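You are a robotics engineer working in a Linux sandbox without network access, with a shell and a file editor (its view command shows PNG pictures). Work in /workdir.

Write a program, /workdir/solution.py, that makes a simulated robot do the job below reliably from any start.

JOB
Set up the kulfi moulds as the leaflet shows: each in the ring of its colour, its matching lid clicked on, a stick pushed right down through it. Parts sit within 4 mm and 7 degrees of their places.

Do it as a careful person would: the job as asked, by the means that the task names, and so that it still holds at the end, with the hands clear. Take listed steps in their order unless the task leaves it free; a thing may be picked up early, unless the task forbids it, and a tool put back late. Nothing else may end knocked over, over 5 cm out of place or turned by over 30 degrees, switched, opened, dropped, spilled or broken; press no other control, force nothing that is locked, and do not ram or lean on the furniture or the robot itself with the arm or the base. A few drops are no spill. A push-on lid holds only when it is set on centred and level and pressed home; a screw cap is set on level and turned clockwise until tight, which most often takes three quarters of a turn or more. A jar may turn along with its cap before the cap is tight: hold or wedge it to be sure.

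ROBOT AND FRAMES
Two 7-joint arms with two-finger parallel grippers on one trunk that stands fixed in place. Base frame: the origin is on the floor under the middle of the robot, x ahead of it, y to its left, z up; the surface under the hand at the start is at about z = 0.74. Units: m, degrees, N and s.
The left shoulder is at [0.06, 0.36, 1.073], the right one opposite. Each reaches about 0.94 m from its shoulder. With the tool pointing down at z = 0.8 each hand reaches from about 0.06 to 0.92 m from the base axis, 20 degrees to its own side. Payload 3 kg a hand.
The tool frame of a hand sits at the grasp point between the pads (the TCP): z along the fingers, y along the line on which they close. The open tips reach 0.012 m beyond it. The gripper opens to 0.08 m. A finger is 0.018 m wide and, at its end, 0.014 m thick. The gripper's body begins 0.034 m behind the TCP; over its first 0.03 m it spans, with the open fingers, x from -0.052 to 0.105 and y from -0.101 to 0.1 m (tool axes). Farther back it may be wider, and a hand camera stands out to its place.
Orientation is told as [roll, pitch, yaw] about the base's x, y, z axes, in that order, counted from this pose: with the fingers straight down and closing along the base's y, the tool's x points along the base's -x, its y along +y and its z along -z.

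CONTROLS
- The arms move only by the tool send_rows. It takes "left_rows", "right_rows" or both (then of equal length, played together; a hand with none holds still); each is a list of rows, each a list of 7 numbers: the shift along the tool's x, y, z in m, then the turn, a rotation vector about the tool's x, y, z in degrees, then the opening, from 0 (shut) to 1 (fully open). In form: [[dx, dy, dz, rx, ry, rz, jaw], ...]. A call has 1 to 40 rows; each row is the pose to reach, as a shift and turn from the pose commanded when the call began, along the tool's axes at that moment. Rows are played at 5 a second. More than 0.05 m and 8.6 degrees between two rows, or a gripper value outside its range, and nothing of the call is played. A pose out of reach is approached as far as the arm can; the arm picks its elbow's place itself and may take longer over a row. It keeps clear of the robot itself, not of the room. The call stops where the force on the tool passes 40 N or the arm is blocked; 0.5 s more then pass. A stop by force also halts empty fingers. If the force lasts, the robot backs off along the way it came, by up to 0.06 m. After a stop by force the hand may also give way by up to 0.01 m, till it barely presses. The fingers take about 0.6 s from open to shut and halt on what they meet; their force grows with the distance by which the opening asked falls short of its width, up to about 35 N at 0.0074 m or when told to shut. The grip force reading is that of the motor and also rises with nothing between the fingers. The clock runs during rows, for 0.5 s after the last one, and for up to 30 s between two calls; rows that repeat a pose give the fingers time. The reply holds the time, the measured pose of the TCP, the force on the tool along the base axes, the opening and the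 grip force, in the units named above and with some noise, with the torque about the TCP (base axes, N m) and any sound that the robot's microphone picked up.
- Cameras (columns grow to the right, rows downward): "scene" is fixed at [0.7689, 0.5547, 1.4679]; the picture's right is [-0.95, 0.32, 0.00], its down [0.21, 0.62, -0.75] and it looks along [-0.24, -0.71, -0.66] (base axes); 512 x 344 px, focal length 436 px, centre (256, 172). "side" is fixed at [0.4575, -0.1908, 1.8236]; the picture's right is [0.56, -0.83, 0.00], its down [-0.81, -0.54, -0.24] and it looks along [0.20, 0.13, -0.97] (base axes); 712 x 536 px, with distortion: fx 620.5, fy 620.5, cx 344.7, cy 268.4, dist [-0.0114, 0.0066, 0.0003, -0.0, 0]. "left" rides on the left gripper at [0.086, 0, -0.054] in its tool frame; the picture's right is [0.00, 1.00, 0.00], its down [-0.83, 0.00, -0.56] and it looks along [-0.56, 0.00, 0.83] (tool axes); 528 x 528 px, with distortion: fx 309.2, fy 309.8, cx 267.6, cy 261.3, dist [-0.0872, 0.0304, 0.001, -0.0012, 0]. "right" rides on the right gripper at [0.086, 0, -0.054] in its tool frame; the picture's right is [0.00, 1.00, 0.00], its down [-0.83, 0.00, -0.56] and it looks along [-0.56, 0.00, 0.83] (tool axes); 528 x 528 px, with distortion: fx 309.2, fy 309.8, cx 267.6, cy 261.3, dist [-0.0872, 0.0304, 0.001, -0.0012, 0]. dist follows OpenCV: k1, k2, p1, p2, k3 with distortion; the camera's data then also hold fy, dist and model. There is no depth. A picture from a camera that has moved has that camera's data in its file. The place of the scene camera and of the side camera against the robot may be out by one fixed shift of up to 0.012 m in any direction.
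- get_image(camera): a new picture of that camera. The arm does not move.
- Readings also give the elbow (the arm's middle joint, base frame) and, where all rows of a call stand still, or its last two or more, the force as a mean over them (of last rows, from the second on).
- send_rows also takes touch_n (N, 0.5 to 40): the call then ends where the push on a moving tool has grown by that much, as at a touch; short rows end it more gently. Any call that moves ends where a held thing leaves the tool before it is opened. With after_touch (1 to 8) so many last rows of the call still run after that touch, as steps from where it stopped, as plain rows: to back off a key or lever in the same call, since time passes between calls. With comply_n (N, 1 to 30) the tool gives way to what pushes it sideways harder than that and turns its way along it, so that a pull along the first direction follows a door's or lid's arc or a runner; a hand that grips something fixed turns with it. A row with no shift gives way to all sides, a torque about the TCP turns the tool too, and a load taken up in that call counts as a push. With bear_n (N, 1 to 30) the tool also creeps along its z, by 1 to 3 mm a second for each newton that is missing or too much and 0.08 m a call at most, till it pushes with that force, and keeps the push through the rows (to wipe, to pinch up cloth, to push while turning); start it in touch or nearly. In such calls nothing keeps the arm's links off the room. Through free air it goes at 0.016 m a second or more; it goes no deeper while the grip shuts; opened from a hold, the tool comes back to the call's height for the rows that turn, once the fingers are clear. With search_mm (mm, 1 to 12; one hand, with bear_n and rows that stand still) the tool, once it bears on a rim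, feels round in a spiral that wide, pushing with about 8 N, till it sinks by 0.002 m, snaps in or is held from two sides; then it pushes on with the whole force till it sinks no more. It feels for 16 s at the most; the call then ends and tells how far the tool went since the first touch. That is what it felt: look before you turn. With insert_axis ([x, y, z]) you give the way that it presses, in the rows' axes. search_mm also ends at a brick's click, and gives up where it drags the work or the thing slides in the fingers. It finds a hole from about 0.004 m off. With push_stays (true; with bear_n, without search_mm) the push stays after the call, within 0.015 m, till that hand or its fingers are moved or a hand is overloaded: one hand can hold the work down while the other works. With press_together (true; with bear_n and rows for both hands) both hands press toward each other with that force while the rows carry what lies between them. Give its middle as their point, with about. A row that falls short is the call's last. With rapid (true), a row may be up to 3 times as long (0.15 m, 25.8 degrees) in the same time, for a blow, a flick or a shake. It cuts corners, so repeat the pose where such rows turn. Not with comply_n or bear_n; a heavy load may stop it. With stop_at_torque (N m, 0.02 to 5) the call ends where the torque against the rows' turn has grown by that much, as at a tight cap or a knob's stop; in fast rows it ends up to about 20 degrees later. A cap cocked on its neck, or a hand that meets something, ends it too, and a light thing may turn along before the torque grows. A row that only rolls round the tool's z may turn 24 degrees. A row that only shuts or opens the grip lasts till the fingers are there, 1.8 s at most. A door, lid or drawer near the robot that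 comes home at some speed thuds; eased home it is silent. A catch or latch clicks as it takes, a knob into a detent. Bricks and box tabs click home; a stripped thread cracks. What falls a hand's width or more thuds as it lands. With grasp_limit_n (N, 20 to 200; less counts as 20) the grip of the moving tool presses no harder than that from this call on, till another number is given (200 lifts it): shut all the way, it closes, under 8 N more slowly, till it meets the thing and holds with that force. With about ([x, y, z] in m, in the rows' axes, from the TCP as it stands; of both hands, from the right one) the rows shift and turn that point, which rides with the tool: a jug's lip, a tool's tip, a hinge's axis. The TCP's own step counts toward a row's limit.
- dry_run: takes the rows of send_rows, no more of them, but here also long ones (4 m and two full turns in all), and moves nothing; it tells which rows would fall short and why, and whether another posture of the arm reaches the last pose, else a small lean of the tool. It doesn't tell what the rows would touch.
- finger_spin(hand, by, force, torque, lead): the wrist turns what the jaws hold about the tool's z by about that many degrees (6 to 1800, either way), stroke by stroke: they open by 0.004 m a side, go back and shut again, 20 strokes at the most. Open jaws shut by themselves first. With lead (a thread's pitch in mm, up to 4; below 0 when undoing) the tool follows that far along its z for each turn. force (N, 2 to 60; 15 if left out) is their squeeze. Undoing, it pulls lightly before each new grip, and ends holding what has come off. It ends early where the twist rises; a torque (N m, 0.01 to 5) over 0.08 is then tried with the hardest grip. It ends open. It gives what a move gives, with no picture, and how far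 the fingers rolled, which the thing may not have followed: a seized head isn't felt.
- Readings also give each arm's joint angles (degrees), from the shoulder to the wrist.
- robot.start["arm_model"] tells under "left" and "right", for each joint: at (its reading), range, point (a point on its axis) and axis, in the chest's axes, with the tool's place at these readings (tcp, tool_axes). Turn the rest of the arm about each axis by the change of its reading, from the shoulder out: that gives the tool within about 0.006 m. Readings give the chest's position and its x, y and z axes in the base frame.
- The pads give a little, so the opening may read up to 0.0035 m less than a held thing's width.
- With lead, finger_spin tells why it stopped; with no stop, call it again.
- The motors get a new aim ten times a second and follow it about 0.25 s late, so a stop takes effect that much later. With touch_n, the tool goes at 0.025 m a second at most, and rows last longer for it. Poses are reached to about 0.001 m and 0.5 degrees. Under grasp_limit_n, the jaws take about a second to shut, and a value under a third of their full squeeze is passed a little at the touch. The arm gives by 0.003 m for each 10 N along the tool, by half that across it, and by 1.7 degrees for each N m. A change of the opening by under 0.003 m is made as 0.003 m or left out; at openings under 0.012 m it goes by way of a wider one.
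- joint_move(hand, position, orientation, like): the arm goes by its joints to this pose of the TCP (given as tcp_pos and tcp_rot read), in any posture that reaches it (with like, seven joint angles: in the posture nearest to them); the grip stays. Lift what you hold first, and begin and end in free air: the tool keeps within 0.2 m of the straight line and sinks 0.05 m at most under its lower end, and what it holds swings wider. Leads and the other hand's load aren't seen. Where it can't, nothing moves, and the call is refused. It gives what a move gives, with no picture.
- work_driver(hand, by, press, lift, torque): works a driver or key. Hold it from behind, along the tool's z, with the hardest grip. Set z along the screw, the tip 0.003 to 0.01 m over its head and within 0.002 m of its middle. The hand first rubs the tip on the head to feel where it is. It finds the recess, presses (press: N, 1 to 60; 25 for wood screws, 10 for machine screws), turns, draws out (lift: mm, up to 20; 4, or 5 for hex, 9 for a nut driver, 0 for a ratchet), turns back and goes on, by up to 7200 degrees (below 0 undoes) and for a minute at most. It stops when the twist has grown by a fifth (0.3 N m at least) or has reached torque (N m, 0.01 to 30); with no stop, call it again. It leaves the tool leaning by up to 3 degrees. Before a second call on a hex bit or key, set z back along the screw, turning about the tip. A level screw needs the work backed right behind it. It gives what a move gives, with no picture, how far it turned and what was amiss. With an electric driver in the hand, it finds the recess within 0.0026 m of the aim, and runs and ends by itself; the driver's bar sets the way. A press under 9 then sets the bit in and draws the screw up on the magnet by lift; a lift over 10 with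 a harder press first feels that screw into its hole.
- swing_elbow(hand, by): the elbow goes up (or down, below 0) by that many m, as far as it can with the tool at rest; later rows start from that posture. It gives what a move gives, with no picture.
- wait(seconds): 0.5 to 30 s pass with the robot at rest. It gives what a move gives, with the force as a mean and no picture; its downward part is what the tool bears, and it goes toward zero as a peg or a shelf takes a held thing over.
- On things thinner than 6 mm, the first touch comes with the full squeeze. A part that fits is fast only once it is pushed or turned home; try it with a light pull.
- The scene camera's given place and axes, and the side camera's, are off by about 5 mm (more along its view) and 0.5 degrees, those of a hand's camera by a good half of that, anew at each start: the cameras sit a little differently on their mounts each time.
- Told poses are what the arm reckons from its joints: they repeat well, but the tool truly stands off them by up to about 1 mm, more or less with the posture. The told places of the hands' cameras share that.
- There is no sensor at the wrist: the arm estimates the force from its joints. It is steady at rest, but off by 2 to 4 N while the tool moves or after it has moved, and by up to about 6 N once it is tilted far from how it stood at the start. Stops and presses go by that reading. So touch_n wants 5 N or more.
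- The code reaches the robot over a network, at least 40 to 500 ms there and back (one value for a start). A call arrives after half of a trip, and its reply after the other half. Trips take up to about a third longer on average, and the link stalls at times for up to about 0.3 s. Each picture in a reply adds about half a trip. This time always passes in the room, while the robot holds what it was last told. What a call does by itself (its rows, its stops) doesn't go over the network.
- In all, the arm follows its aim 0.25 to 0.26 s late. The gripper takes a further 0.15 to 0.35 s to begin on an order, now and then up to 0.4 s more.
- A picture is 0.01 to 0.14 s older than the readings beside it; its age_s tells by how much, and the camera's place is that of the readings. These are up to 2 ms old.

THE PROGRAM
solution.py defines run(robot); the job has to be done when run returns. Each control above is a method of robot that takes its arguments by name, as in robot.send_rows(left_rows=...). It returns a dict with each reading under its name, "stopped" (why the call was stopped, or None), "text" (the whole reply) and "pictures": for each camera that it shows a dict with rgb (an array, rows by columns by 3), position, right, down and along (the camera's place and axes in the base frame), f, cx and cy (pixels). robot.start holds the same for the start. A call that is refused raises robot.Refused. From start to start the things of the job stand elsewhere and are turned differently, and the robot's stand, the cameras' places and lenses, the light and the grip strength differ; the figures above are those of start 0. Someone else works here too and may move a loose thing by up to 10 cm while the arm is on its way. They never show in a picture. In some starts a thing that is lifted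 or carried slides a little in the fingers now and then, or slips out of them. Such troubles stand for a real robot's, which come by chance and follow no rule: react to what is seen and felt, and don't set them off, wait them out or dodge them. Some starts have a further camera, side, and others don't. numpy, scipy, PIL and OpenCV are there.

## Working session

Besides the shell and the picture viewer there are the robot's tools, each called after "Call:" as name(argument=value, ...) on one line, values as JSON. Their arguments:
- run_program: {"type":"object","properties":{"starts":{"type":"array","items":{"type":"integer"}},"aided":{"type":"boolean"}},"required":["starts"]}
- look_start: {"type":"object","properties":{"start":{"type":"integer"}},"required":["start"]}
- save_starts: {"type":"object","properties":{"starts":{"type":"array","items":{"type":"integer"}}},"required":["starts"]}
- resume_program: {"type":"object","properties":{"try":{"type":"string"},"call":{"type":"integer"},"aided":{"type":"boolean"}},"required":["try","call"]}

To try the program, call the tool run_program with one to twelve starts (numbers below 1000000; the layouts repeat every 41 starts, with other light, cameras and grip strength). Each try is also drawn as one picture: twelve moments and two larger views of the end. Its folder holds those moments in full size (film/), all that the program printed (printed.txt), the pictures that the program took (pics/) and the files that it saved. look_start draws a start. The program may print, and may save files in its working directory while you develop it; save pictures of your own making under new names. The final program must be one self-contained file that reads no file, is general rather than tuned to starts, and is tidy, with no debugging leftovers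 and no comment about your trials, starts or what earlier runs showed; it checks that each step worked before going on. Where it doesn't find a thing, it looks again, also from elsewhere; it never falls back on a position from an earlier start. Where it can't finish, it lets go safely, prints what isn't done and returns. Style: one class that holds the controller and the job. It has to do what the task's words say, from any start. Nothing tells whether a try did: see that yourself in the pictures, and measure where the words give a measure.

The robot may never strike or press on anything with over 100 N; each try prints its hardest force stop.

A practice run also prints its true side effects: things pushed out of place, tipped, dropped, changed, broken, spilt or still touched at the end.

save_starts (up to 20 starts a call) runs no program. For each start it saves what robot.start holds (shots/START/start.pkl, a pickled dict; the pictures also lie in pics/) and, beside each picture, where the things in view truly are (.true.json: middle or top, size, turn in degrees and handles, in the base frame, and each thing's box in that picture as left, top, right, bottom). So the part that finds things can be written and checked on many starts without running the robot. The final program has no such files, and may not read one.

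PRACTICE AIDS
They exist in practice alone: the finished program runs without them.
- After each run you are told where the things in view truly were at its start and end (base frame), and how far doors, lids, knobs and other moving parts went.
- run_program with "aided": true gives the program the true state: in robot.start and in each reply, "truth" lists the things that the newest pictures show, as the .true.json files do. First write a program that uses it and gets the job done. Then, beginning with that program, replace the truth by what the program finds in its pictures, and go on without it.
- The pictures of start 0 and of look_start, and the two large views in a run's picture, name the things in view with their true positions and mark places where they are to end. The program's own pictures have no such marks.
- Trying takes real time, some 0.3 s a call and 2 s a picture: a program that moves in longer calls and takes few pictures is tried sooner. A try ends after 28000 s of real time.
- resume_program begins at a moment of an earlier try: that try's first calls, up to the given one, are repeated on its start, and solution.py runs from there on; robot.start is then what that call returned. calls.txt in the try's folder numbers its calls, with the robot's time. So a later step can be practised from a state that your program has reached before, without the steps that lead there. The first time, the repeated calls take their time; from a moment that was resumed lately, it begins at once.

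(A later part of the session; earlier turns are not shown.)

```bash
cd /workdir && cat src/a_head.py
```

```text
"""Sets up the kulfi moulds: moulds into their rings, lids clicked on, sticks pushed down.

Parts are found by fitting their outlines to the hand cameras' pictures. A hand pose is
[x, y, z, yaw, tilt]: the fingers always close along a level line, and a tilt about that line
extends the reach. Lengths are in metres and angles in degrees.
"""
import contextlib
import functools
import itertools
from types import SimpleNamespace

import cv2
import numpy as np
from scipy.optimize import linear_sum_assignment
from scipy.spatial.transform import Rotation

HANDS = ("left", "right")
UP = np.array([0.0, 0.0, 1.0])
TOOL_DOWN = np.diag([-1.0, 1.0, -1.0])

TABLE = 0.74
BOARD = TABLE + 0.009
PLATE = BOARD + 0.049
WORK_SPACE = np.array([[0.28, -0.80, TABLE - 0.012], [1.00, 0.80, PLATE + 0.11]])

# The leaflet fills the far row of rings and then the near one, each from right to left.
RING_PITCH, RING_RADIUS = 0.068, 0.031
RING_SLOTS = RING_PITCH * np.array([[row, column] for row in (0.5, -0.5) for column in (-1, 0, 1)])
RACK_HALF_SIZE = (0.071, 0.109)
FLOOR = [0.0, 0.0, 0.0, 2.0, 2.0, 0.0, 0.0]

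# pieces: convex solids of revolution as (radius, height) profiles; mouth: the opening's edge;
# seat: the foot's height in the rack, and entered: one that it only gets under if it is in its
# opening; hover: the foot's height over that opening for the first look, and rise: the hand's way
# down from there. A part is held by its top end, or by its base when it has fallen over.
# depths: how far the fingers may cover it from that end; width: its width there;
# opening, release: the fingers' opening for taking it and for letting go.
SHAPES = {
    "mould": SimpleNamespace(
        pieces=[[(0.0145, 0.0), (0.022, 0.066), (0.022, 0.075)]], mouth=(0.0205, 0.075),
        radius=0.022, length=0.075, seat=PLATE - 0.043, entered=PLATE - 0.040, hover=0.045, rise=0.09, squeeze=20,
        top=SimpleNamespace(depths=[0.024], width=0.043, opening=0.064, release=0.056),
        base=SimpleNamespace(depths=[0.037, 0.027], width=0.035, opening=0.066, release=0.056)),
    "lid": SimpleNamespace(
        pieces=[[(0.025, 0.0), (0.025, 0.0105), (0.024, 0.0118)], [(0.007, 0.0118), (0.007, 0.0253)]],
        mouth=(0.005, 0.0253),
        radius=0.025, length=0.0253, seat=PLATE + 0.0228, entered=PLATE + 0.0275, hover=0.065, rise=0.075, squeeze=200,
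        top=SimpleNamespace(depths=[0.0115, 0.006], width=0.014, opening=0.036, release=0.030),
        base=SimpleNamespace(depths=[0.009], width=0.049, opening=0.070, release=0.066)),
    "stick": SimpleNamespace(
        pieces=[[(0.0025, 0.0), (0.0025, 0.125)]], mouth=None,
        radius=0.0025, length=0.125, seat=PLATE - 0.040, entered=PLATE + 0.046, hover=0.045, rise=0.135, squeeze=200,
        top=SimpleNamespace(depths=[0.027], width=0.005, opening=0.022, release=0.020),
        base=SimpleNamespace(depths=[0.07, 0.055, 0.083, 0.04, 0.025], width=0.005, opening=0.022, release=0.022)),
}
HOLDER_HEIGHT = 0.025

# The gripper's body, cable box, camera, camera bracket and wrist as (low, high) boxes in the tool frame.
HAND_BOXES = np.array([[(-0.024, -0.103, -0.100), (0.024, 0.103, -0.034)],
                       [(-0.054, -0.020, -0.090), (-0.025, 0.020, -0.042)],
                       [(0.068, -0.022, -0.085), (0.110, 0.022, -0.044)],
                       [(0.025, -0.008, -0.070), (0.070, 0.008, -0.062)],
                       [(-0.090, -0.090, -0.115), (0.090, 0.090, -0.115)]])
FULL_OPENING = 0.08
FINGERTIP = 0.012
ARM_GIVE = 0.0005
SPARE_REACH = 0.007
TRAVEL_GAP, LEAST_GAP = 0.018, 0.002
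HOVER, LOW_HOVER = 0.10, 0.04
MEETING_POINT = np.array([0.47, 0.0, 0.95])
YAWS = np.arange(-240.0, 241.0, 10.0)
TILTS = (0.0, 7.0, -7.0, 14.0, -14.0, 21.0, -21.0, 28.0, -28.0)
SEARCH_OFFSETS = [(x, y) for x in (0.12, -0.10) for y in (-0.5, -0.25, 0.0, 0.25, 0.5)]
HAND_OVER_PITCH = 56.0
HAND_OVER_COST, DETOUR_COST = 6.0, 12.0
MAX_STEPS = 24
SEAT_TOLERANCE, ASKEW = 0.0075, 4.0

# Hue range and least saturation, after balancing the picture on the wooden board.
HUES = {"purple": (-100, -38, 0.2), "pink": (-30, 14, 0.17), "red": (-6, 18, 0.35),
        "yellow": (37, 58, 0.57), "green": (85, 150, 0.17), "blue": (205, 245, 0.25),
        "bamboo": (24, 46, 0.36)}
COLOURS = [colour for colour in HUES if colour != "bamboo"]
WOOD_RGB = np.array([1.26, 1.0, 0.70])


def changed(thing, **fields):
    """A copy of a namespace with some fields replaced."""
    return SimpleNamespace(**{**vars(thing), **fields})


def other_hand(hand):
    return HANDS[1 - HANDS.index(hand)]


def unit(vectors):
    return vectors / np.maximum(np.linalg.norm(vectors, axis=-1, keepdims=True), 1e-12)


def turned(rotation_vector):
    return cv2.Rodrigues(np.asarray(rotation_vector, float))[0]


def heading(yaw):
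    """The level unit vector at a yaw."""
    return np.array([np.cos(np.radians(yaw)), np.sin(np.radians(yaw)), 0.0])


def tool_axes(pose):
    """The tool's axes as columns; a positive tilt swings the fingertips along the heading."""
    return turned(np.radians(pose[3]) * UP) @ turned([0.0, -np.radians(pose[4]), 0.0]) @ TOOL_DOWN


def shifted(pose, vector):
    return pose + np.append(vector, [0.0, 0.0])


def bearing(vector):
    return np.degrees(np.arctan2(vector[1], vector[0]))


def lean(axis):
    """Degrees between an axis and the vertical."""
    return np.degrees(np.arccos(np.clip(axis[2], -1.0, 1.0)))


def pitch(axis):
    """The tilt at which a hand holds upright an axis that is given in its tool frame."""
    return (np.degrees(np.arctan2(-axis[0], -axis[2])) + 175.0) % 360.0 - 175.0


def middle(part):
    return part.foot + part.axis * SHAPES[part.kind].length / 2.0


def lowest(part):
    return np.vstack(solids(part))[:, 2].min()


def reversed_part(part):
    return changed(part, foot=2.0 * middle(part) - part.foot, axis=-part.axis)


def directions(count):
    """Unit vectors spread evenly over all directions."""
    heights, angles = np.linspace(1.0, -1.0, count), np.pi * (3.0 - np.sqrt(5.0)) * np.arange(count)
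    radii = np.sqrt(1.0 - heights ** 2)
    return np.column_stack([radii * np.cos(angles), radii * np.sin(angles), heights])


def crosswise(axis):
    """Two unit vectors square to an axis and to each other."""
    first = unit(np.cross(axis, [1.0, 0.0, 0.0] if abs(axis[0]) < 0.8 else UP))
    return np.array([first, np.cross(axis, first)])


def circle(centre, axis, radius, count=48):
    angles = np.linspace(0.0, 2.0 * np.pi, count, endpoint=False)
    return centre + radius * np.column_stack([np.cos(angles), np.sin(angles)]) @ crosswise(axis)


def solid_points(kind, foot, axis, count=48):
    """Points on the edge circles of a part, one array for each convex piece."""
    return [np.vstack([circle(foot + height * axis, axis, radius, count) for radius, height in piece])
            for piece in SHAPES[kind].pieces]


def solids(part, count=24):
    return solid_points(part.kind, part.foot, part.axis, count)


def filling(part):
    """Points spread through a part."""
    centre = middle(part)
    return (centre + np.linspace(0.1, 1.0, 7)[:, None, None] * (np.vstack(solids(part, 12)) - centre)).reshape(-1, 3)


def finger_boxes(opening):
    """Both fingers as (low, high) boxes in the tool frame."""
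    half = opening / 2.0
    sections = [(0.009, 0.0, 0.0145, -0.007, 0.012), (0.0095, 0.006, 0.020, -0.016, -0.007),
                (0.0105, 0.008, 0.027, -0.040, -0.016)]
    return [((-x, side * (half + inner), top), (x, side * (half + outer), tip))
            for side in (-1, 1) for x, inner, outer, top, tip in sections]


def hand_points(opening):
    """Points on the fingers and the rest of the hand, in the tool frame."""
    boxes = [(box, 0.005) for box in finger_boxes(opening)] + [(box, 0.010) for box in HAND_BOXES]
    points = []
    for (low, high), spacing in boxes:
        ticks = [np.linspace(a, b, int(np.ceil(abs(b - a) / spacing)) + 1) for a, b in zip(low, high)]
        grid = np.array(list(itertools.product(*ticks)))
        points.append(grid[np.isclose(grid[:, 0], low[0]) | np.isclose(grid[:, 0], high[0])
                           | np.isclose(grid[:, 2], high[2])])
    return np.vstack(points)


def finger_lead(axis):
    """How far the fingertips reach from the TCP along an axis that is given in the tool frame."""
    return FINGERTIP * abs(axis[2]) + 0.009 * abs(axis[0])


def grasp_pose(part, grasp):
    """The pose in which the fingers cover a part to the grasp's depth, clear of what it lies on."""
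    shape, pose = SHAPES[part.kind], np.array([0.0, 0.0, 0.0, grasp.yaw, grasp.tilt])
    lead = finger_lead(part.axis @ tool_axes(pose))
    if grasp.hold is shape.top:
        return shifted(pose, part.foot + (shape.length - grasp.depth + lead) * part.axis)
    pose[:3] = part.foot + (grasp.depth - lead) * part.axis + 0.004 * (UP - part.axis[2] * part.axis)
    pose[2] = max(pose[2], lowest(part) + finger_lead(UP @ tool_axes(pose)))
    return shifted(pose, grasp.aside * heading(grasp.yaw + 90.0))


def grasp_opening(grasp):
    return grasp.hold.opening + 2.0 * abs(grasp.aside)


def pinched(part, position, axes):
    """A part's foot and axis, in the tool frame, once the closing fingers have lined it up."""
    covered = (position - part.foot) @ part.axis
    nearest, axis = np.array([part.foot + covered * part.axis - position, part.axis]) @ axes * [1.0, 0.0, 1.0]
    return nearest - covered * unit(axis), unit(axis)


def carried(part, grip, position, axes):
    """A part as it lies in a tool with some pose."""
    return changed(part, foot=position + axes @ grip[0], axis=axes @ grip[1])


def way_out(part, grasp):
    """The direction from which the fingers come at a part."""
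    return part.axis if grasp.hold is SHAPES[part.kind].top else UP


def clears_palm(part, grasp):
    """Whether a grasp keeps a part out of the hand's boxes."""
    pose = grasp_pose(part, grasp)
    points = ((filling(part) - pose[:3]) @ tool_axes(pose))[:, None]
    return not np.all((points > HAND_BOXES[:, 0] - 0.006) & (points < HAND_BOXES[:, 1] + 0.006), axis=2).any()


def can_pass(kind, grip):
    """Whether a part that is held by its base offers its top end to another hand, clear of the palm."""
    return pitch(grip[1]) > HAND_OVER_PITCH and (grip[0] + SHAPES[kind].length * grip[1])[2] > -0.028


def pressing_spots(part):
    """Places on the upper side of a fallen part."""
    if part.kind == "lid":
        points = np.vstack(solids(part))
        return [points[points[:, 2] > points[:, 2].max() - 0.002].mean(axis=0)]
    radii, heights = np.array(SHAPES[part.kind].pieces[0]).T
    return [part.foot + height * part.axis + np.interp(height, heights, radii) * unit(UP - part.axis[2] * part.axis)
            for height in np.linspace(0.05, 0.95, 4) * heights[-1]]


def top_grip(kind, angle):
    """The foot and axis, in the tool frame, of a part held by its top end at a pitch."""
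    shape, axis = SHAPES[kind], UP @ tool_axes([0.0, 0.0, 0.0, 0.0, angle])
    return -(shape.length - shape.top.depths[0] + finger_lead(axis)) * axis, axis


def holding_pose(grip, foot, yaw):
    """The pose that holds a gripped part upright with its foot at a place."""
    pose = np.array([0.0, 0.0, 0.0, yaw, pitch(grip[1])])
    return shifted(pose, foot - tool_axes(pose) @ grip[0])


def columns(part):
    """Rounded upright boxes that enclose a part's pieces, and are too thick to pass between the hand's points."""
    found = []
    for piece in SHAPES[part.kind].pieces:
        radii, heights = np.array(piece).T
        centre, half = part.foot + part.axis * (heights[0] + heights[-1]) / 2.0, part.axis * np.ptp(heights) / 2.0
        top = centre[2] + abs(half[2]) + radii.max() * np.linalg.norm(part.axis[:2])
        found.append([*centre[:2], bearing(half), np.linalg.norm(half[:2]), 0.0, max(radii.max(), 0.0055), top])
    return found


def column_offsets(points, boxes):
    """How far each point lies beside and above each of some rounded upright boxes.

    A column is [x, y, yaw, half length, half width, corner radius, top].
    """
    x, y, yaw, half_length, half_width, radius, top = np.array(boxes).T
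    dx, dy = points[:, 0, None] - x, points[:, 1, None] - y
    cos, sin = np.cos(np.radians(yaw)), np.sin(np.radians(yaw))
    along, across = np.abs(dx * cos + dy * sin) - half_length, np.abs(dy * cos - dx * sin) - half_width
    beside = np.hypot(np.maximum(along, 0.0), np.maximum(across, 0.0)) + np.minimum(np.maximum(along, across), 0.0)
    return beside - radius, points[:, 2, None] - top


def clearance(part, boxes, shift=0.0):
    """The gap between a shifted part and some columns, or less than zero by how deep it is in them."""
    return np.maximum(*column_offsets(filling(part) + shift, boxes)).min()


def project(view, points):
    """Pixel places of points in the base frame."""
    local = (points - view.position) @ view.axes
    depth = np.maximum(local[..., 2], 1e-3)
    x, y = np.clip(local[..., 0] / depth, -2.0, 2.0), np.clip(local[..., 1] / depth, -2.0, 2.0)
    k1, k2, p1, p2, k3 = view.distortion
    r2 = x * x + y * y
    gain = 1.0 + r2 * (k1 + r2 * (k2 + r2 * k3))
    return view.centre + view.focal * np.stack([x * gain + 2 * p1 * x * y + p2 * (r2 + 2 * x * x),
                                                y * gain + p1 * (r2 + 2 * y * y) + 2 * p2 * x * y], -1)


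def ray(view, pixel):
    flat = ((np.asarray(pixel, float) - view.centre) / view.focal).reshape(1, 1, 2)
    return unit(view.axes @ np.append(cv2.undistortPoints(flat, np.eye(3), view.distortion), 1.0))


def on_plane(view, pixel, height):
    """Where a pixel's ray meets the level plane at a height."""
    along = ray(view, pixel)
    return view.position + along * (height - view.position[2]) / min(along[2], -1e-3)


def triangulate(sightings):
    """The point nearest to the rays of some (view, pixel) pairs, and by how much they miss it."""
    across = np.array([np.eye(3) - np.outer(ray(*sighting), ray(*sighting)) for sighting in sightings])
    eyes = np.array([view.position for view, _ in sightings])
    point = np.linalg.lstsq(np.vstack(across), np.einsum("kij,kj->ki", across, eyes).ravel(), rcond=None)[0]
    return point, np.linalg.norm(np.einsum("kij,kj->ki", across, point - eyes), axis=1).max()


def in_work_space(point):
    return np.all((WORK_SPACE[0] < point) & (point < WORK_SPACE[1]))


def sample(image, pixels, outside=0.0):
    """Interpolates an image at an array of pixel places."""
    grid = np.atleast_2d(pixels).astype(np.float32)
    grid = grid.reshape(grid.shape[0], -1, 2)
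    values = cv2.remap(image, grid, None, cv2.INTER_LINEAR, borderValue=outside)
    return values.reshape(pixels.shape[:-1] + image.shape[2:])


def painted(view, point_sets, grow=0):
    """A mask of the picture's pixels that some convex point sets cover."""
    mask = np.zeros(view.hidden.shape, np.uint8)
    for points in point_sets:
        if ((points - view.position) @ view.axes[:, 2]).min() > 0.01:
            hull = cv2.convexHull(np.round(project(view, points) * 8).astype(np.int32))
< truncated lines 349-393 >
...ew, ends), axis=0), axis=1) / spacing, least)
        along = np.concatenate([[0.0], np.cumsum(steps)])
        at = np.linspace(0.0, along[-1], int(np.clip(along[-1], 12, 200)), endpoint=False)
        loop = np.stack([np.interp(at, along, ends[:, i]) for i in range(3)], axis=1)
        pixels = project(view, loop)
        shown = np.ones(len(loop), bool)
        for other in hulls:
            if other is not hull:
                shown &= sample(painted(view, [other]), pixels) < 0.1
        points.append(loop[shown])
        normals.append(loop_normals(pixels)[shown])
    return np.vstack(points), np.vstack(normals)


def shown_share(view, part):
    """How much of a part's outline is not hidden in a view."""
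    pixels = project(view, outline(view, part.kind, part.foot, part.axis)[0])
    return np.mean(sample(view.hidden, pixels, outside=1.0) < 0.1)


def find_edges(view, pixels, normals, reach, colour):
    """Seeks along each normal the edge where a colour ends, or with no colour where dark ends.

    Returns how far along the normals the edges lie, and how sure each one is.
    """
    offsets = np.arange(-reach - 2.5, reach + 2.6, 0.5)
    lines = pixels[:, None] + offsets[:, None] * normals[:, None]
    profile = sample(view.features, lines)
    change = profile[:, 4:] - profile[:, :-4]
    strength = np.linalg.norm(change, axis=2) if colour else np.maximum(1.5 * change[..., 2], 0.0)
    score = strength[:, 2:-2] * np.exp(-0.5 * (offsets[4:-4] / reach) ** 2)
    if colour:
        inside = sample(view.masks[colour], lines)
        floor = 0.5 if colour == "bamboo" else 0.2
        score *= floor + np.clip(inside[:, :-8] - inside[:, 8:], 0.0, 1.0)
    around = score.argmax(axis=1)[:, None] + np.arange(5)
    peak = np.take_along_axis(strength, around, axis=1)
    mass = np.maximum(peak - 0.6 * peak.max(axis=1, keepdims=True), 1e-6)
    shift = (mass * offsets[2:-2][around]).sum(axis=1) / mass.sum(axis=1)
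    crest = np.maximum(peak[:, 0], peak[:, 4]) < peak.max(axis=1)
    return shift, np.clip((peak[:, 2] - 2.0) / 10.0, 0.0, 1.0) * crest


def fit_edges(marks, spread, reaches):
    """Fits a model's parameters to edges in pictures, by robust Gauss-Newton steps.

    marks(x) lists groups (view, normals, colour, pixels), where pixels(x) places the group's
    marks in the view. spread is each parameter's expected size. Returns the parameters and the
    share of the visible marks that lie on an edge.
    """
    spread = np.asarray(spread, float)
    x, support = np.zeros(len(spread)), 0.0
    for reach in reaches:
        slopes, shifts, weights = [], [], []
        for view, normals, colour, pixels in marks(x):
            at = pixels(x)
            shown = sample(view.hidden, at, outside=1.0) < 0.1
            if shown.any():
                shift, weight = find_edges(view, at[shown], normals[shown], reach, colour)
                slope = [((pixels(x + 1e-3 * step) - at) * normals).sum(axis=1) for step in np.diag(spread)]
                slopes.append(1e3 * np.array(slope).T[shown])
                shifts.append(shift)
                weights.append(weight)
        if sum(map(len, shifts)) < 10:
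            return x, 0.0
        slopes, shifts, weights = np.vstack(slopes), np.concatenate(shifts), np.concatenate(weights)
        step = np.zeros(len(x))
        for scale in np.geomspace(reach, max(0.5, reach / 6.0), 6):
            trust = weights / (1.0 + ((shifts - slopes @ step) / scale) ** 2) ** 2
            step = np.linalg.solve(slopes.T @ (trust[:, None] * slopes) + np.eye(len(x)),
                                   slopes.T @ (trust * shifts) - x / spread)
        x = x + step * spread
        support = np.mean((np.abs(shifts - slopes @ step) < 1.0) & (weights > 0.15))
    return x, support


def fit_part(views, part, shifts, turns=(), pivot=None, reaches=(8, 4, 2, 2), above=-1.0):
    """Fits a part's outline, letting it shift along and turn about the given vectors.

    Each vector's length is the expected size of that change. Only marks over the height above
    count. Returns the fitted copy, with the share of its outline that was seen as support.
    """
    shape = SHAPES[part.kind]
    pivot = middle(part) if pivot is None else pivot
    twists = np.array([np.append(shift, np.zeros(3)) for shift in shifts]
                      + [np.append(np.zeros(3), turn) for turn in turns])

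    def motion(x):
        twist = x @ twists
        return pivot + twist[:3], turned(twist[3:])

    def placed(x):
        origin, turn = motion(x)
        return origin + turn @ (part.foot - pivot), turn @ part.axis

    def group(view, x, points, normals, colour):
        origin, turn = motion(x)
        keep = points[:, 2] > above
        local = (points[keep] - origin) @ turn
        return view, normals[keep], colour, lambda y: project(view, motion(y)[0] + local @ motion(y)[1].T)

    def marks(x):
        foot, axis = placed(x)
        groups = []
        for view in views:
            groups.append(group(view, x, *outline(view, part.kind, foot, axis), part.colour))
            if shape.mouth:
                centre = foot + shape.mouth[1] * axis
                mouth, eye = circle(centre, axis, shape.mouth[0]), unit(view.position - centre)
                near = (mouth - centre) @ eye > -0.2 * shape.mouth[0]
                if eye @ axis > 0.25:
                    groups.append(group(view, x, mouth[near], loop_normals(project(view, mouth))[near], None))
        return [found for found in groups if len(found[1])]

    x, support = fit_edges(marks, np.ones(len(twists)), reaches)
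    foot, axis = placed(x)
    return changed(part, foot=foot, axis=axis, support=support)


def fit_standing_stick(views, stick, spread):
    """Fits a stick that stands in its holder, where it may lean a little."""
    return fit_part(views, stick, spread * np.eye(3)[:2], 0.008 * np.eye(3)[:2],
                    stick.foot + 0.1 * stick.axis, (4, 3, 2, 2), BOARD + HOLDER_HEIGHT + 0.005)


def fit_loose(views, part, spread):
    """Fits a part that is not in the rack; one that stands on the board or table stays on it."""
    if lean(part.axis) > 8.0 or part.foot[2] > BOARD + 0.0045:
        return fit_part(views, part, np.diag([spread, spread, 0.002]), 0.03 * crosswise(part.axis))
    if part.kind == "stick":
        return fit_standing_stick(views, part, 0.002)
    rough = fit_part(views, changed(part, axis=UP), np.diag([spread, spread, 0.004]))
    sight = rough.foot - np.mean([view.position for view in views], axis=0)
    rough.foot = rough.foot + sight / sight[2] * ((TABLE if rough.foot[2] < BOARD - 0.0035 else BOARD) - rough.foot[2])
    return fit_part(views, rough, 0.002 * np.eye(3)[:2], reaches=(4, 2, 2))


def tint_steps(view, points, span):
    """How much the tint, regardless of shade, changes round each point of a line that runs up the picture."""
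    pixels = project(view, points)
    profile = np.mean([sample(view.features, pixels + [side, 0.0]) for side in (-1.5, 0.0, 1.5)], axis=0)
    tint = 60.0 * profile[:, :2] / (profile[:, 2:] + 5.0)
    return np.pad(np.linalg.norm(tint[2 * span:] - tint[:-2 * span], axis=1), span)


def first_peak(places, steps, least):
    """The place of the first step of some strength, or zero if there is none."""
    first = np.argmax(steps > least)
    return places[first + steps[first:first + 8].argmax()] if steps[first] > least else 0.0


def stick_swing(view, tip):
    """By what angle about the closing line a held stick's visible end lies off a supposed tip."""
    angles = np.arange(-20.0, 20.0, 0.15)
    arm = tip + SHAPES["stick"].radius * view.tool[:, 0] - view.tcp
    points = view.tcp + Rotation.from_rotvec(np.radians(angles)[:, None] * view.tool[:, 1]).apply(arm)
    return first_peak(angles, tint_steps(view, points, 3), 8.0)


def stick_slide(view, stick):
    """How far a held stick has slid down, from where its top end shows, and as far as its tip bears that out."""
    shape, sight = SHAPES["stick"], stick.foot - view.position
    by_tip = (np.radians(stick_swing(view, stick.foot)) * np.linalg.norm(stick.foot - view.tcp)
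              * -(sight @ stick.axis) / np.linalg.norm(np.cross(sight, stick.axis)))
    slides = np.arange(np.clip(by_tip + 0.008, 0.008, shape.top.depths[0]), -0.012, -0.0003)
    back = stick.foot - shape.radius * view.tool[:, 0]
    steps = tint_steps(view, back + (shape.length - slides[:, None]) * stick.axis, 4)
    return first_peak(slides, steps, np.clip(0.7 * steps.max(), 6.0, 14.0))


def template(view, part):
    """Masks of the pixels that should show a part's colour, and of those just around it.

    A standing mould's lower wall and inner bottom are left out, since they mirror other things.
    """
    whole = solids(part)
    inside = painted(view, whole)
    around = painted(view, whole, int(np.clip(0.12 * np.sqrt(inside.sum()), 3, 9))) - painted(view, whole, 1)
    if part.kind == "mould" and lean(part.axis) < 45.0:
        rims = [circle(part.foot + height * part.axis, part.axis, radius, 24)
                for radius, height in ((0.020, 0.05), (0.022, 0.075), (0.013, 0.002))]
        inside = painted(view, [np.vstack(rims[:2])]) * (1.0 - painted(view, rims[2:]))
    return inside, around


def likeness(view, part):
    """How well a mould's or lid's colour fills just its outline, and how much of that shows."""
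    points = np.vstack(solids(part))
    view = cropped(view, points, 12)
    inside, around = template(view, part)
    shown, mask = 1.0 - view.hidden, view.masks[part.colour]
    if (inside * shown).sum() < 40 or (around * shown).sum() < 10:
        return 0.0, 0.0
    fill = (mask * inside * shown).sum() / (inside * shown).sum()
    spill = (mask * around * shown).sum() / (around * shown).sum()
    centre = part.foot + SHAPES[part.kind].length * part.axis
    top = shown * painted(view, [circle(centre, part.axis, 0.016)]) > 0
    shade = np.median(view.value[top]) if top.any() and unit(view.position - centre) @ part.axis > 0.6 else 0.55
    doubt = np.clip(2.0 * (shade - 0.55) * (1.0 if part.kind == "mould" else -1.0), 0.0, 0.3)
    in_frame = painted(view, solids(part)).sum() / cv2.contourArea(cv2.convexHull(np.float32(project(view, points))))
    return fill - 1.5 * spill - doubt, min(in_frame, 1.0) * (inside * shown).sum() / inside.sum()


def agreement(views, part):
    """The mean likeness over the views that show a good deal of the part."""
    scores, shares = np.array([likeness(view, part) for view in views]).T
    weights = np.where(shares > 0.45, shares, 0.0)
    return scores @ weights / (weights.sum() + 0.1)


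def patches(view, colour):
    """The pixel centres of the largest patches of a colour that are about a part's size."""
    mask = cv2.morphologyEx(view.masks[colour] * (1.0 - view.hidden), cv2.MORPH_OPEN, np.ones((3, 3)))
    _, _, stats, centres = cv2.connectedComponentsWithStats(mask.astype(np.uint8))
    found = []
    for patch in 1 + np.argsort(-stats[1:, cv2.CC_STAT_AREA])[:8]:
        place = on_plane(view, centres[patch], BOARD + 0.025)
        scale = view.focal[0] / np.linalg.norm(place - view.position)
        if in_work_space(place) and 3e-4 < stats[patch, cv2.CC_STAT_AREA] / scale ** 2 < 1e-2:
            found.append(centres[patch])
    return found


def stand_on_patch(view, part, pixel):
    """A part standing on the board, where its outline is best filled by a patch of its colour."""
    half = SHAPES[part.kind].length / 2.0
    part = changed(part, foot=on_plane(view, pixel, BOARD + half) - half * UP, axis=UP)
    for _ in range(2):
        inside, around = template(view, part)
        if inside.sum() < 30 or around.sum() < 10:
            break
        x, y, width, height = cv2.boundingRect((inside + around).astype(np.uint8))
        kernel = (inside / inside.sum() - 0.7 * around / around.sum())[y:y + height, x:x + width]
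        pad = max(width, height) // 2
        mask = np.pad(np.where(view.hidden > 0, 0.4, view.masks[part.colour]).astype(np.float32), pad,
                      constant_values=0.4)
        scores = cv2.matchTemplate(mask[y:y + height + 2 * pad, x:x + width + 2 * pad],
                                   kernel.astype(np.float32), cv2.TM_CCORR)
        shift = np.array(cv2.minMaxLoc(scores)[3]) - pad
        part.foot = on_plane(view, project(view, middle(part)) + shift, BOARD + half) - half * UP
    return part


def stick_guesses(views, stick, place):
    """Poses of any attitude, round a place, in which a stick explains thin lines in all views."""
    length = SHAPES["stick"].length
    maps = [np.where(view.hidden > 0, 0.35, cv2.GaussianBlur(thin_lines(view), (0, 0), 1.0)) for view in views]

    def evidence(points):
        return np.array([sample(lines, project(view, points), 0.35) for view, lines in zip(views, maps)])

    across = np.arange(-0.16, 0.16, 0.0025)
    points = np.stack(np.meshgrid(place[0] + across, place[1] + across,
                                  np.arange(TABLE + 0.0025, PLATE + 0.17, 0.0045)), axis=-1)
    votes = evidence(points)
    points = points[(votes.min(axis=0) > 0.3) & (np.sort(votes, axis=0)[-2] > 0.5)]
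    if len(points) < 10:
        return
    first, second = points[np.random.default_rng(0).integers(len(points), size=(2, 40000))]
    apart = np.linalg.norm(first - second, axis=1)
    chosen = np.flatnonzero((apart > 0.3 * length) & (apart < length))[:4000]
    if not len(chosen):
        return
    axes = unit(first - second)[chosen]
    axes *= np.where(axes[:, 2:] < 0.0, -1.0, 1.0)
    lines = (first + second)[chosen, None] / 2.0 + axes[:, None] * np.arange(-30, 31)[:, None] * length / 30.0
    kernel = np.concatenate([np.full(3, -0.06), np.full(31, 1.0 / 31.0), np.full(3, -0.06)])
    scores = np.lib.stride_tricks.sliding_window_view(evidence(lines).mean(axis=0), len(kernel), axis=1) @ kernel
    feet = lines[np.arange(len(lines)), 3 + scores.argmax(axis=1)]
    scores, middles = scores.max(axis=1), feet + axes * length / 2.0
    for _ in range(4):
        best = scores.argmax()
        if scores[best] > 0.4:
            yield changed(stick, foot=feet[best], axis=axes[best])
        scores[np.linalg.norm(middles - middles[best], axis=1) < 0.015] = 0.0


def climb(views, part):
    """Shifts and turns a supposed mould or lid for as long as its agreement grows."""
    best, half = agreement(views, part), SHAPES[part.kind].length / 2.0
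    for step in (0.008, 0.008, 0.008, 0.004, 0.004, 0.002):
        for k, sign in itertools.product(range(5), (step, -step)):
            centre = middle(part) + (sign * np.eye(3)[k] if k < 3 else 0.0)
            axis = part.axis if k < 3 else unit(part.axis + 30.0 * sign * crosswise(part.axis)[k - 3])
            trial = changed(part, foot=centre - half * axis, axis=axis)
            score = agreement(views, trial)
            if score > best:
                best, part = score, trial
    return part
```

```bash
cd /workdir && cat src/b_see.py; cat src/z_debug.py src/y_inject.py
```

```text
class KulfiJob:
    """The robot's controller, what it knows of the scene, and the job."""

    def __init__(self, robot):
        self.robot = robot
        self.reading = robot.start
        self.arms = {hand: self.describe_arm(hand) for hand in HANDS}
        self.balance = {}
        self.rack = None
        self.order = []
        self.fixtures = []
        self.holder_yaw = 0.0
        self.parts = []
        self.side_views = []
        self.chance = np.random.default_rng(0)

    def describe_arm(self, hand):
        """The arm's dimensions from its model, and the state kept for its hand."""
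        model = self.robot.start["arm_model"][hand]
        points, tcp = np.array(model["point"]), np.array(model["tcp"])
        along = np.array(model["tool_axes"][2])
        wrist = tcp - points[5]
        return SimpleNamespace(
            shoulder=points[1] + self.robot.start["chest position"],
            span=np.linalg.norm(points[3] - points[1]) + np.linalg.norm(points[4] - points[3]),
            length=wrist @ along, offset=np.linalg.norm(np.cross(wrist, along)),
            side=1.0 if hand == "left" else -1.0, roll_range=model["range"][6],
            yaw=0.0, opening=FULL_OPENING, squeeze=200, parked=False, held=None, grasp=None, grip=None, setbacks=0,
            mounts=[], camera_error=np.zeros(6))

    # ---------------------------------------------------------------- pictures

    def look(self, camera):
        return self.make_view(camera, self.robot.get_image(camera=camera)["pictures"][camera])

    def make_view(self, camera, picture):
        """Prepares a picture: colour masks, edge features, hidden pixels and the camera's pose."""
        image = cv2.GaussianBlur(picture["rgb"].astype(np.float32), (0, 0), 0.7)
        image = (image * self.white_balance(camera, image)).astype(np.float32)
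        hue, saturation, value = cv2.split(cv2.cvtColor(image, cv2.COLOR_RGB2HSV))
        hue = (hue + 105.0) % 360.0 - 105.0
        masks = {colour: (hue > low) & (hue < high) & (saturation > least) & (value > 8)
                 for colour, (low, high, least) in HUES.items()}
        reddish = hue + 40.0 * saturation > 25.0
        masks["red"] &= reddish
        masks["pink"] &= ~reddish
        wood = (hue > 24) & (hue < 38) & (saturation > 0.3) & (saturation < 0.6)
        red, green, blue = cv2.split(image)
        hidden = np.ones(hue.shape, np.float32)
        hidden[5:-5, 5:-5] = 0.0
        view = SimpleNamespace(
            told=(np.array(picture["position"], float),
                  np.array([picture["right"], picture["down"], picture["along"]], float).T),
            focal=np.array([picture["f"], picture.get("fy", picture["f"])]),
            centre=np.array([picture["cx"], picture["cy"]]),
            distortion=np.array(picture.get("dist", np.zeros(5)), float),
            masks={colour: mask.astype(np.float32) for colour, mask in masks.items()},
            features=cv2.merge([red - green, green - blue, (red + green + blue) / 4.5])
            * np.float32(110.0 / np.median(value)),
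            value=value / np.median(value[wood] if wood.sum() > 1000 else value), hidden=hidden)
        view.position, view.axes = view.told
        if camera in HANDS:
            self.mount_view(camera, view)
        return view

    def white_balance(self, camera, image):
        """Channel gains that give the board its usual colour, taken once for each camera."""
        if camera not in self.balance:
            hue, saturation, _ = cv2.split(cv2.cvtColor(image, cv2.COLOR_RGB2HSV))
            wood = image[(hue > 18) & (hue < 40) & (saturation > 0.3) & (saturation < 0.66)]
            if len(wood) < 0.03 * hue.size:
                return np.ones(3)
            self.balance[camera] = WOOD_RGB / np.median(wood / wood[:, 1:2], axis=0)
        return self.balance[camera]

    def mount_view(self, hand, view):
        """Gives a hand camera's view its corrected pose and the tool's, and hides the fingers."""
        arm = self.arms[hand]
        position, axes = self.measured(hand)
        arm.mounts.append(np.column_stack([axes.T @ view.axes, axes.T @ (view.position - position)]))
        mount = np.mean(arm.mounts, axis=0)
        view.tool = view.axes @ mount[:, :3].T
        view.tcp = view.position - view.tool @ mount[:, 3]
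        view.position, view.axes = self.true_camera(view, arm.camera_error)
        if arm.held:
            self.carry_along(hand, view.tcp, view.tool)
        corners = [np.array(list(itertools.product(*zip(*box))))
                   for box in finger_boxes(self.reading[hand + "_grip_width"])]
        corners.append(np.array(list(itertools.product((-0.02, 0.02), (-0.1, 0.1), (-0.06, -0.036)))))
        fingers = painted(view, [view.tcp + box @ view.tool.T for box in corners], grow=3)
        view.hidden = np.maximum(view.hidden, fingers)

    @staticmethod
    def true_camera(view, error):
        position, axes = view.told
        return position + axes @ error[:3], axes @ turned(error[3:])

    # ---------------------------------------------------------------- the rack

    @staticmethod
    def ring_centres(rack):
        """The six rings' centres for a rack pose [x, y, yaw]."""
        return (np.append(rack[:2], PLATE) + RING_SLOTS[:, :1] * heading(rack[2])
                + RING_SLOTS[:, 1:] * heading(rack[2] + 90.0))

    def seat(self, part):
        """Where the foot of a part belongs."""
        return np.append(self.ring_centres(self.rack)[part.ring, :2], SHAPES[part.kind].seat)

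    def spot_rack(self, views):
        """Seeks the grid of six coloured rings, and reads each ring's colour."""
        cell = 0.003
        xs, ys = (np.arange(low, high, cell) for low, high in WORK_SPACE.T[:2])
        plane = np.stack(np.broadcast_arrays(xs[:, None], ys, PLATE), axis=-1)
        distance = cell * np.hypot(*np.mgrid[-12:13, -12:13])
        band, hole = np.abs(distance - 0.026) < 0.004, distance < 0.016
        kernel = (band / band.sum() - hole / hole.sum()).astype(np.float32)
        ringness = np.zeros((len(COLOURS),) + plane.shape[:2], np.float32)
        for view in views:
            pixels = project(view, plane)
            for layer, colour in zip(ringness, COLOURS):
                np.maximum(layer, cv2.filter2D(sample(view.masks[colour], pixels), -1, kernel), out=layer)
        any_ring, best = ringness.max(axis=0), (0.0, None, None)
        for yaw in np.arange(-90.0, 90.0, 3.0):
            slots = np.round(self.ring_centres([0.0, 0.0, yaw])[:, :2] / cell).astype(int)
            total = sum(np.roll(any_ring, -slot, axis=(0, 1)) for slot in slots) / len(slots)
            i, j = np.unravel_index(total.argmax(), total.shape)
            if total[i, j] > best[0]:
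                best = (total[i, j], np.array([xs[i], ys[j], yaw]), slots + [i, j])
        if best[0] < 0.45:
            return False
        self.rack = best[1]
        if not self.order:
            shares = ringness[:, best[2][:, 0], best[2][:, 1]].T
            self.order = [COLOURS[k] for k in linear_sum_assignment(shares, maximize=True)[1]]
        return True

    def fit_rack(self, views, reaches, camera_error=None):
        """Refines the rack's pose on the rings' edges; given a camera error, refines that too."""
        centre = np.append(self.rack[:2], PLATE)
        rings = [circle(ring, UP, RING_RADIUS, 40) for ring in self.ring_centres(self.rack)]

        def pixels(view, ring, x):
            if camera_error is not None:
                view.position, view.axes = self.true_camera(view, camera_error + x[5:])
            return project(view, centre + [x[0], x[1], 0.0] + (ring - centre) @ turned(x[2:5]).T)

        def marks(x):
            return [(view, loop_normals(pixels(view, ring, x)), colour,
                     lambda x, view=view, ring=ring: pixels(view, ring, x))
                    for view in views for ring, colour in zip(rings, self.order)]

        spread = [0.01, 0.01, 0.0003, 0.0003, 0.05] + [0.003] * 3 + [0.005] * 3
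        x, support = fit_edges(marks, spread[:5] if camera_error is None else spread, reaches)
        if support < 0.45:
            return False
        self.rack = self.rack + [x[0], x[1], np.degrees(x[4])]
        if camera_error is not None:
            camera_error += x[5:]
        return True

    # ---------------------------------------------------------------- the parts

    def in_state(self, *states):
        return [part for part in self.parts if part.state in states]

    def unblocked(self, view, part):
        """The view with the parts hidden that are held or may stand before this one."""
        def distance(other):
            ends = other.foot, other.foot + SHAPES[other.kind].length * other.axis
            return np.linalg.norm(max(ends, key=lambda end: end[2]) - view.position)

        return without(view, [other for other in self.in_state("loose", "held", "set") if other.name != part.name and (
            other.state == "held" or part.foot is not None and other.kind != "stick"
            and distance(other) < distance(part) and np.linalg.norm(middle(other) - middle(part)) > 0.03)])

    def unexplained(self, view, part, states=("set",)):
        """Like unblocked, with the part's ring and other parts of its colour hidden too."""
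        view = without(self.unblocked(view, part), [other for other in self.in_state(*states)
                                                    if other.colour == part.colour and other.name != part.name])
        for centre, colour in zip(self.ring_centres(self.rack), self.order):
            if colour == part.colour:
                ring = (painted(view, [circle(centre, UP, RING_RADIUS + 0.002)], 2)
                        - painted(view, [circle(centre, UP, RING_RADIUS - 0.014)]))
                view.hidden = np.maximum(view.hidden, ring)
        return view

    def locate_standing(self, views, part, near=np.inf):
        """Seeks a mould or lid that stands on the board; where it is found, notes its pose."""
        best, best_score, tried = None, 0.62, []
        rival_kind = "lid" if part.kind == "mould" else "mould"
        for view in views:
            view = self.unexplained(view, changed(part, foot=None))
            for pixel in patches(view, part.colour):
                guess = stand_on_patch(view, part, pixel)
                if (near < np.inf and np.linalg.norm(guess.foot - part.foot) > near
                        or any(np.linalg.norm(guess.foot - foot) < 0.003 for foot in tried)):
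                    continue
                tried.append(guess.foot)
                open_views = [self.unexplained(other, guess) for other in views]
                score = agreement(open_views, guess)
                if score > best_score and score > agreement(
                        open_views, stand_on_patch(view, changed(part, kind=rival_kind), pixel)):
                    best, best_score = guess, score
        return best is not None and self.note(
            part, fit_loose([self.unblocked(view, best) for view in views], best, 0.008), 0.4)

    @staticmethod
    def note(part, fitted, least_support):
        """Takes over the pose of a fit that enough edges support."""
        if fitted.support < least_support:
            return False
        part.foot, part.axis = fitted.foot, fitted.axis
        if part.state == "lost":
            part.state = "loose"
        return True

    def patch_guesses(self, views, part):
        """Poses of any attitude in which a mould or lid explains patches seen in several views."""
        known = ("loose", "set")
        sightings = [[(view, pixel) for pixel in patches(self.unexplained(view, changed(part, foot=None), known),
                                                         part.colour)] for view in views]
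        pairs = [pair for lists in itertools.combinations(sightings, 2) for pair in itertools.product(*lists)]
        centres, axes, half = [], directions(70), SHAPES[part.kind].length / 2.0
        for centre, miss in sorted(map(triangulate, pairs), key=lambda found: found[1]):
            if miss > 0.008 or not in_work_space(centre) or any(np.linalg.norm(centre - old) < 0.03 for old in centres):
                continue
            centres.append(centre)
            guesses = [changed(part, foot=centre - half * axis, axis=axis) for axis in axes]
            open_views = [self.unexplained(view, guesses[0], known) for view in views]
            scores = np.array([agreement(open_views, guess) for guess in guesses])
            for _ in range(2):
                if scores.max() > 0.2:
                    guess = guesses[scores.argmax()]
                    scores[np.abs(axes @ guess.axis) > 0.7] = 0.0
                    climbed = [climb(open_views, start) for start in (guess, reversed_part(guess))]
                    yield from (guess for guess in climbed if agreement(open_views, guess) > 0.5)

    def doubt(self, part):
        """What speaks against a supposed stick: that it floats, or lies within the rack or a fixture."""
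        if part.kind != "stick":
            return 0.0
        buried = np.maximum(*column_offsets(middle(part)[None], self.obstacles([]))).min() < -0.003
        return 0.12 * (lowest(part) > BOARD + 0.004) + 0.3 * buried

    def locate_tumbled(self, views, part, place):
        """Seeks a part in any attitude, at any height; where it is found, notes its pose."""
        if part.kind == "stick":
            blank = changed(part, foot=None)
            guesses = stick_guesses([self.unexplained(view, blank, ("loose", "set")) for view in views], part, place)
        else:
            guesses = self.patch_guesses(views, part)
        fits = [fit_part([self.unblocked(view, guess) for view in views], guess,
                         0.006 * np.eye(3), 0.1 * crosswise(guess.axis)) for guess in guesses]
        fits = [changed(fit, support=fit.support - self.doubt(fit)) for fit in fits if lowest(fit) > TABLE - 0.005]
        return bool(fits) and self.note(part, max(fits, key=lambda fit: fit.support + 0.05 * fit.axis[2]), 0.5)

    def spot_standing_sticks(self, views):
        """The upright sticks, outside the rack, that several views agree on."""
        cell, shape = 0.002, SHAPES["stick"]
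        xs, ys = (np.arange(centre - 0.3, centre + 0.3, cell) for centre in self.rack[:2])
        votes, voters = np.zeros((len(xs), len(ys))), np.zeros((len(xs), len(ys)))
        for view in views:
            lines = thin_lines(view)
            for share in [*np.linspace(0.35, 0.96, 7), 1.06, 1.12]:
                level = np.stack(np.broadcast_arrays(xs[:, None], ys, BOARD + share * shape.length), axis=-1)
                pixels = project(view, level)
                shown = 1.0 - sample(view.hidden, pixels, outside=1.0)
                votes += shown * sample(lines, pixels) * (1.0 if share < 1.0 else -1.0)
                voters += shown * (share < 1.0)
        score, sticks = cv2.GaussianBlur(votes / (voters + 5.0), (0, 0), 0.7), []
        for centre in self.ring_centres(self.rack):
            score[np.hypot(xs[:, None] - centre[0], ys - centre[1]) < RING_PITCH * 0.75] = 0.0
        while len(sticks) < len(COLOURS) and score.max() > 0.3:
            i, j = np.unravel_index(score.argmax(), score.shape)
            score[np.hypot(xs[:, None] - xs[i], ys - ys[j]) < 0.028] = 0.0
            guess = SimpleNamespace(kind="stick", colour="bamboo", foot=np.array([xs[i], ys[j], BOARD]), axis=UP)
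            stick = fit_standing_stick(views, guess, 0.003)
            if stick.support > 0.45 and (not self.fixtures or clearance(stick, self.fixtures[:1]) < -0.004):
                sticks.append(stick)
        return sticks


# ======================================================================= development wrapper
import pickle as _pickle, time as _time, traceback as _tb, builtins as _bi
_Base = KulfiJob
_LOG = open("log.txt", "w")
def _log(*a): _bi.print(*a, file=_LOG, flush=True)
def _r(v, n=4): return np.round(np.asarray(v, float), n).tolist()
_fit_part = fit_part
_last = {}
def fit_part(views, part, *a, **k):
    f = _fit_part(views, part, *a, **k); _last["support"] = f.support; _last["best"] = max(_last.get("best", 0), f.support); return f
_swing = stick_swing
def stick_swing(view, tip):
    a = _swing(view, tip); _log("SWING %.1f" % a); return a
class KulfiJob(_Base):
    _n = 0; _truth = None; _drops = {}; _inject = None
    def t(self): return "%6.1f" % self.reading["time_s"]
    def send(self, hand, rows, **options):
        try:
            return super().send(hand, rows, **options)
        finally:
            r = self.reading
            held = self.arms[hand].held
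            _log(self.t(), " send", hand[0], len(rows), _r(self.pose(hand)[:3]), _r(self.pose(hand)[3:], 1), "F", r[hand + "_contact_force"], "w", r[hand + "_grip_width"], r[hand + "_grasp_force"],
                  "q", _r(r[hand + "_joint angles"], 0), ("foot %s" % _r(held.foot)) if held else "", options.get("touch_n", ""), ("STOP " + r["stopped"][:110]) if r["stopped"] else "", ("HEARD " + r["heard"]) if "heard" in r else "")
    def look(self, camera):
        reply = self.robot.get_image(camera=camera)
        self._truth = reply.get("truth")
        self._n += 1
        state = dict(camera=camera, picture=reply["pictures"][camera], truth=self._truth, reading={k: v for k, v in self.reading.items() if k not in ("pictures", "truth")},
                     job={k: v for k, v in vars(self).items() if k not in ("robot", "reading", "_truth")})
        _pickle.dump(state, open("look_%03d.pkl" % self._n, "wb"))
        _log(self.t(), " look", self._n, camera)
        return self.make_view(camera, reply["pictures"][camera])
    def err(self, part):
        if not self._truth or part.foot is None: return ""
        name = {"mould": part.colour + " mould", "lid": part.colour + " mould lid", "stick": "bamboo stick"}[part.kind]
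        c = [t for t in self._truth if t["name"] == name]
        if not c: return "(no truth)"
        t = min(c, key=lambda t: np.linalg.norm(middle(part) - t["centre"]))
        return "err %s true tilt %s" % (_r((middle(part) - t["centre"]) * 1000, 1), t["tilt"])
    def desc(self, p): return "%s %s %s lean %.0f az %.0f %s" % (p.name, p.state, None if p.foot is None else _r(middle(p)), lean(p.axis), bearing(p.axis), self.err(p))
    def measure_rack(self, hand, e=None):
        v = super().measure_rack(hand, e); e = self.arms[hand].camera_error
        _log("RACK", hand, _r(e[:3] * 1000, 2), _r(np.degrees(e[3:]), 2), "rack", _r(self.rack)); return v
    def survey(self):
        try: super().survey()
        finally:
            for p in self.parts: _log("SURVEY", self.desc(p))
    def plan(self, part, movable, scatter=0.0):
        t = _time.time(); g = super().plan(part, movable, scatter)
        if g is None: _log("PLAN", part.name, "NONE %.1fs" % (_time.time() - t)); return None
        _log("PLAN", part.name, g.hand, "top" if g.hold is SHAPES[part.kind].top else "BASE", "depth", g.depth, "aside", g.aside, "yaw %.0f tilt %.0f pitch %.0f" % (g.yaw, g.tilt, g.pitch), "rev" if g.reverse else "", [b.name for b in g.blockers] or "", "%.1fs" % (_time.time() - t)); return g
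    def plan_drag(self, part, edge=0.0):
        t = _time.time(); p = super().plan_drag(part, edge)
        _log("DRAG", edge, self.desc(part), p and (p[0], p[1], _r(p[2]), _r(p[3])), "%.1fs" % (_time.time() - t)); return p
    def park(self, hand):
        q = self.reading[hand + "_joint angles"]; was = self.arms[hand].parked
        try: super().park(hand)
        finally:
            if not was: _log(self.t(), "PARKED", hand, _r(q, 0), "->", _r(self.reading[hand + "_joint angles"], 0), _r(self.pose(hand)), self.reading["stopped"] or "", "JM" if "joint" in self.reading["text"][:80] else "")
    def untwist(self, hand):
        q = self.reading[hand + "_joint angles"]
        try: super().untwist(hand)
        finally: _log(self.t(), "UNTWISTED", hand, _r(q, 0), "->", _r(self.reading[hand + "_joint angles"], 0))
    def sight(self, hand, part):
        before = {p.name: (p.state, p.foot) for p in self.parts}
        try: ok = None; ok = super().sight(hand, part)
        finally: _log("SIGHT", ok, "support %.2f" % _last.get("support", -1), self.desc(part))
        for p in self.parts:
            s, f = before[p.name]
            if s != p.state or (f is not None and np.linalg.norm(f - p.foot) > 0.006):
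                _log("  CHANGED", s, None if f is None else _r(f), "->", self.desc(p))
        return ok
    def sight_offered(self, part, views):
        _last["best"] = 0
        try: super().sight_offered(part, views)
        finally: _log("OFFERED", len(views), "support %.2f" % _last["best"], self.desc(part))
    def search(self, part):
        t = _time.time()
        try: super().search(part)
        finally: _log("SEARCHED", self.desc(part), "%.0fs" % (_time.time() - t))
    def feel_grip(self, hand, view, near):
        arm = self.arms[hand]; g = arm.grip; _last["best"] = 0
        try: super().feel_grip(hand, view, near)
        finally:
            _log("GRIP", arm.held.name, "support %.2f" % _last["best"], "dfoot", _r((arm.grip[0] - g[0]) * 1000, 1), "dpitch %.1f" % (pitch(arm.grip[1]) - pitch(g[1])), "lean %.1f" % lean(arm.held.axis), self.err(arm.held))
    def sight_entry(self, view, part):
        e = self.entry(part); ok = super().sight_entry(view, part); b = self.beneath(part)
        _log("ENTRY", part.name, ok, _r(self.entry(part)), "moved", _r((self.entry(part) - e) * 1000, 1), ("support %.2f " % _last["support"] + self.err(b)) if b else ""); return ok
    def sits(self, views, part):
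        ok = super().sits(views, part)
        _log("SITS", part.name, ok, "support %.2f" % _last["support"], _r((part.foot - self.seat(part)) * 1000, 1), "lean %.1f" % lean(part.axis), self.err(part)); return ok
    def bear_down(self, hand, part, home, slack):
        ok = super().bear_down(hand, part, home, slack); _log("BORE", part.name, ok, "home %.4f" % home); return ok
    def leans(self, views, ring):
        _last["best"] = 0; r = super().leans(views, ring)
        if r: _log("LEANS", "support %.2f" % _last["best"], [self.desc(p) for p in self.stack(ring)][:2])
        return r
    def straighten(self, ring):
        _log("STRAIGHTEN", self.stack(ring)[-1].name); super().straighten(ring)
    def swap_stick(self, part):
        r = super().swap_stick(part)
        if r: _log("SWAPPED", part.name)
        return r
    def put_aside(self):
        if self.holder(): _log("ASIDE", self.arms[self.holder()].held.name)
        super().put_aside()
    def hand_over(self):
        _log("HANDOVER"); super().hand_over()
    def press_home(self, part):
        _log("PRESS_HOME", self.desc(part)); super().press_home(part)
    def attempt(self, action, *arguments):
        def logged(*a):
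            try: action(*a)
            except (RuntimeError, self.robot.Refused) as e:
                _log(self.t(), "SETBACK", e); raise
            except Exception:
                _log("CRASH", _tb.format_exc()); raise
        return super().attempt(logged, *arguments)
    def run(self):
        t = _time.time(); super().run(); _log(self.t(), "END", [p.name for p in self.parts if p.state != "set"], "%.0fs real" % (_time.time() - t))


# ======================================================================= practice: own drops
_Logged = KulfiJob
class KulfiJob(_Logged):
    P = {"mould": 0.15, "lid": 0.12, "stick": 0.4}
    _rng = None; _left = None
    def grip(self, part, grasp):
        super().grip(part, grasp)
        cls = KulfiJob
        if cls._rng is None: cls._rng = np.random.default_rng(int(abs(self.robot.start["left_tcp_pos"][0]) * 1e4) + SEED)
        first = part.name not in self._drops; self._drops[part.name] = 1
        first = first and not any(p.stuck_at is not None and p.state != "set" for p in self.parts)
        cls._left = cls._rng.uniform(0.02, 0.19) + (0.05 if part.kind == "stick" else 0) if first and cls._rng.random() < self.P[part.kind] else None
    def send(self, hand, rows, **options):
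        cls, arm = KulfiJob, self.arms[hand]
        if self.reading["time_s"] > 1500:
            _log(self.t(), "END CUTOFF", [p.name for p in self.parts if p.state != "set"]); raise SystemExit
        if arm.held and cls._left is not None and "touch_n" not in options:
            rows = np.array(rows, float)
            path = np.cumsum(np.linalg.norm(np.diff(np.vstack([np.zeros(3), rows[:, :3]]), axis=0), axis=1))
            if path[-1] > cls._left:
                k = int(np.argmax(path > cls._left)); cls._left = None
                wide = min(1.0, (self.reading[hand + "_grip_width"] + 0.012) / 0.08)
                out = [[*map(float, row), 0.0 if i < k - 1 else wide] for i, row in enumerate(rows[:k + 2])]
                out += out[-1:] * 3
                self.reading = self.robot.send_rows(**{hand + "_rows": out})
                _log(self.t(), "DROPPED", arm.held.name, _r(self.pose(hand)))
                return super().send(hand, np.zeros((5, 6)))
            cls._left -= path[-1]
        return super().send(hand, rows, **options)
    def run(self):
        try: super().run()
        except SystemExit: pass
SEED = 1
```

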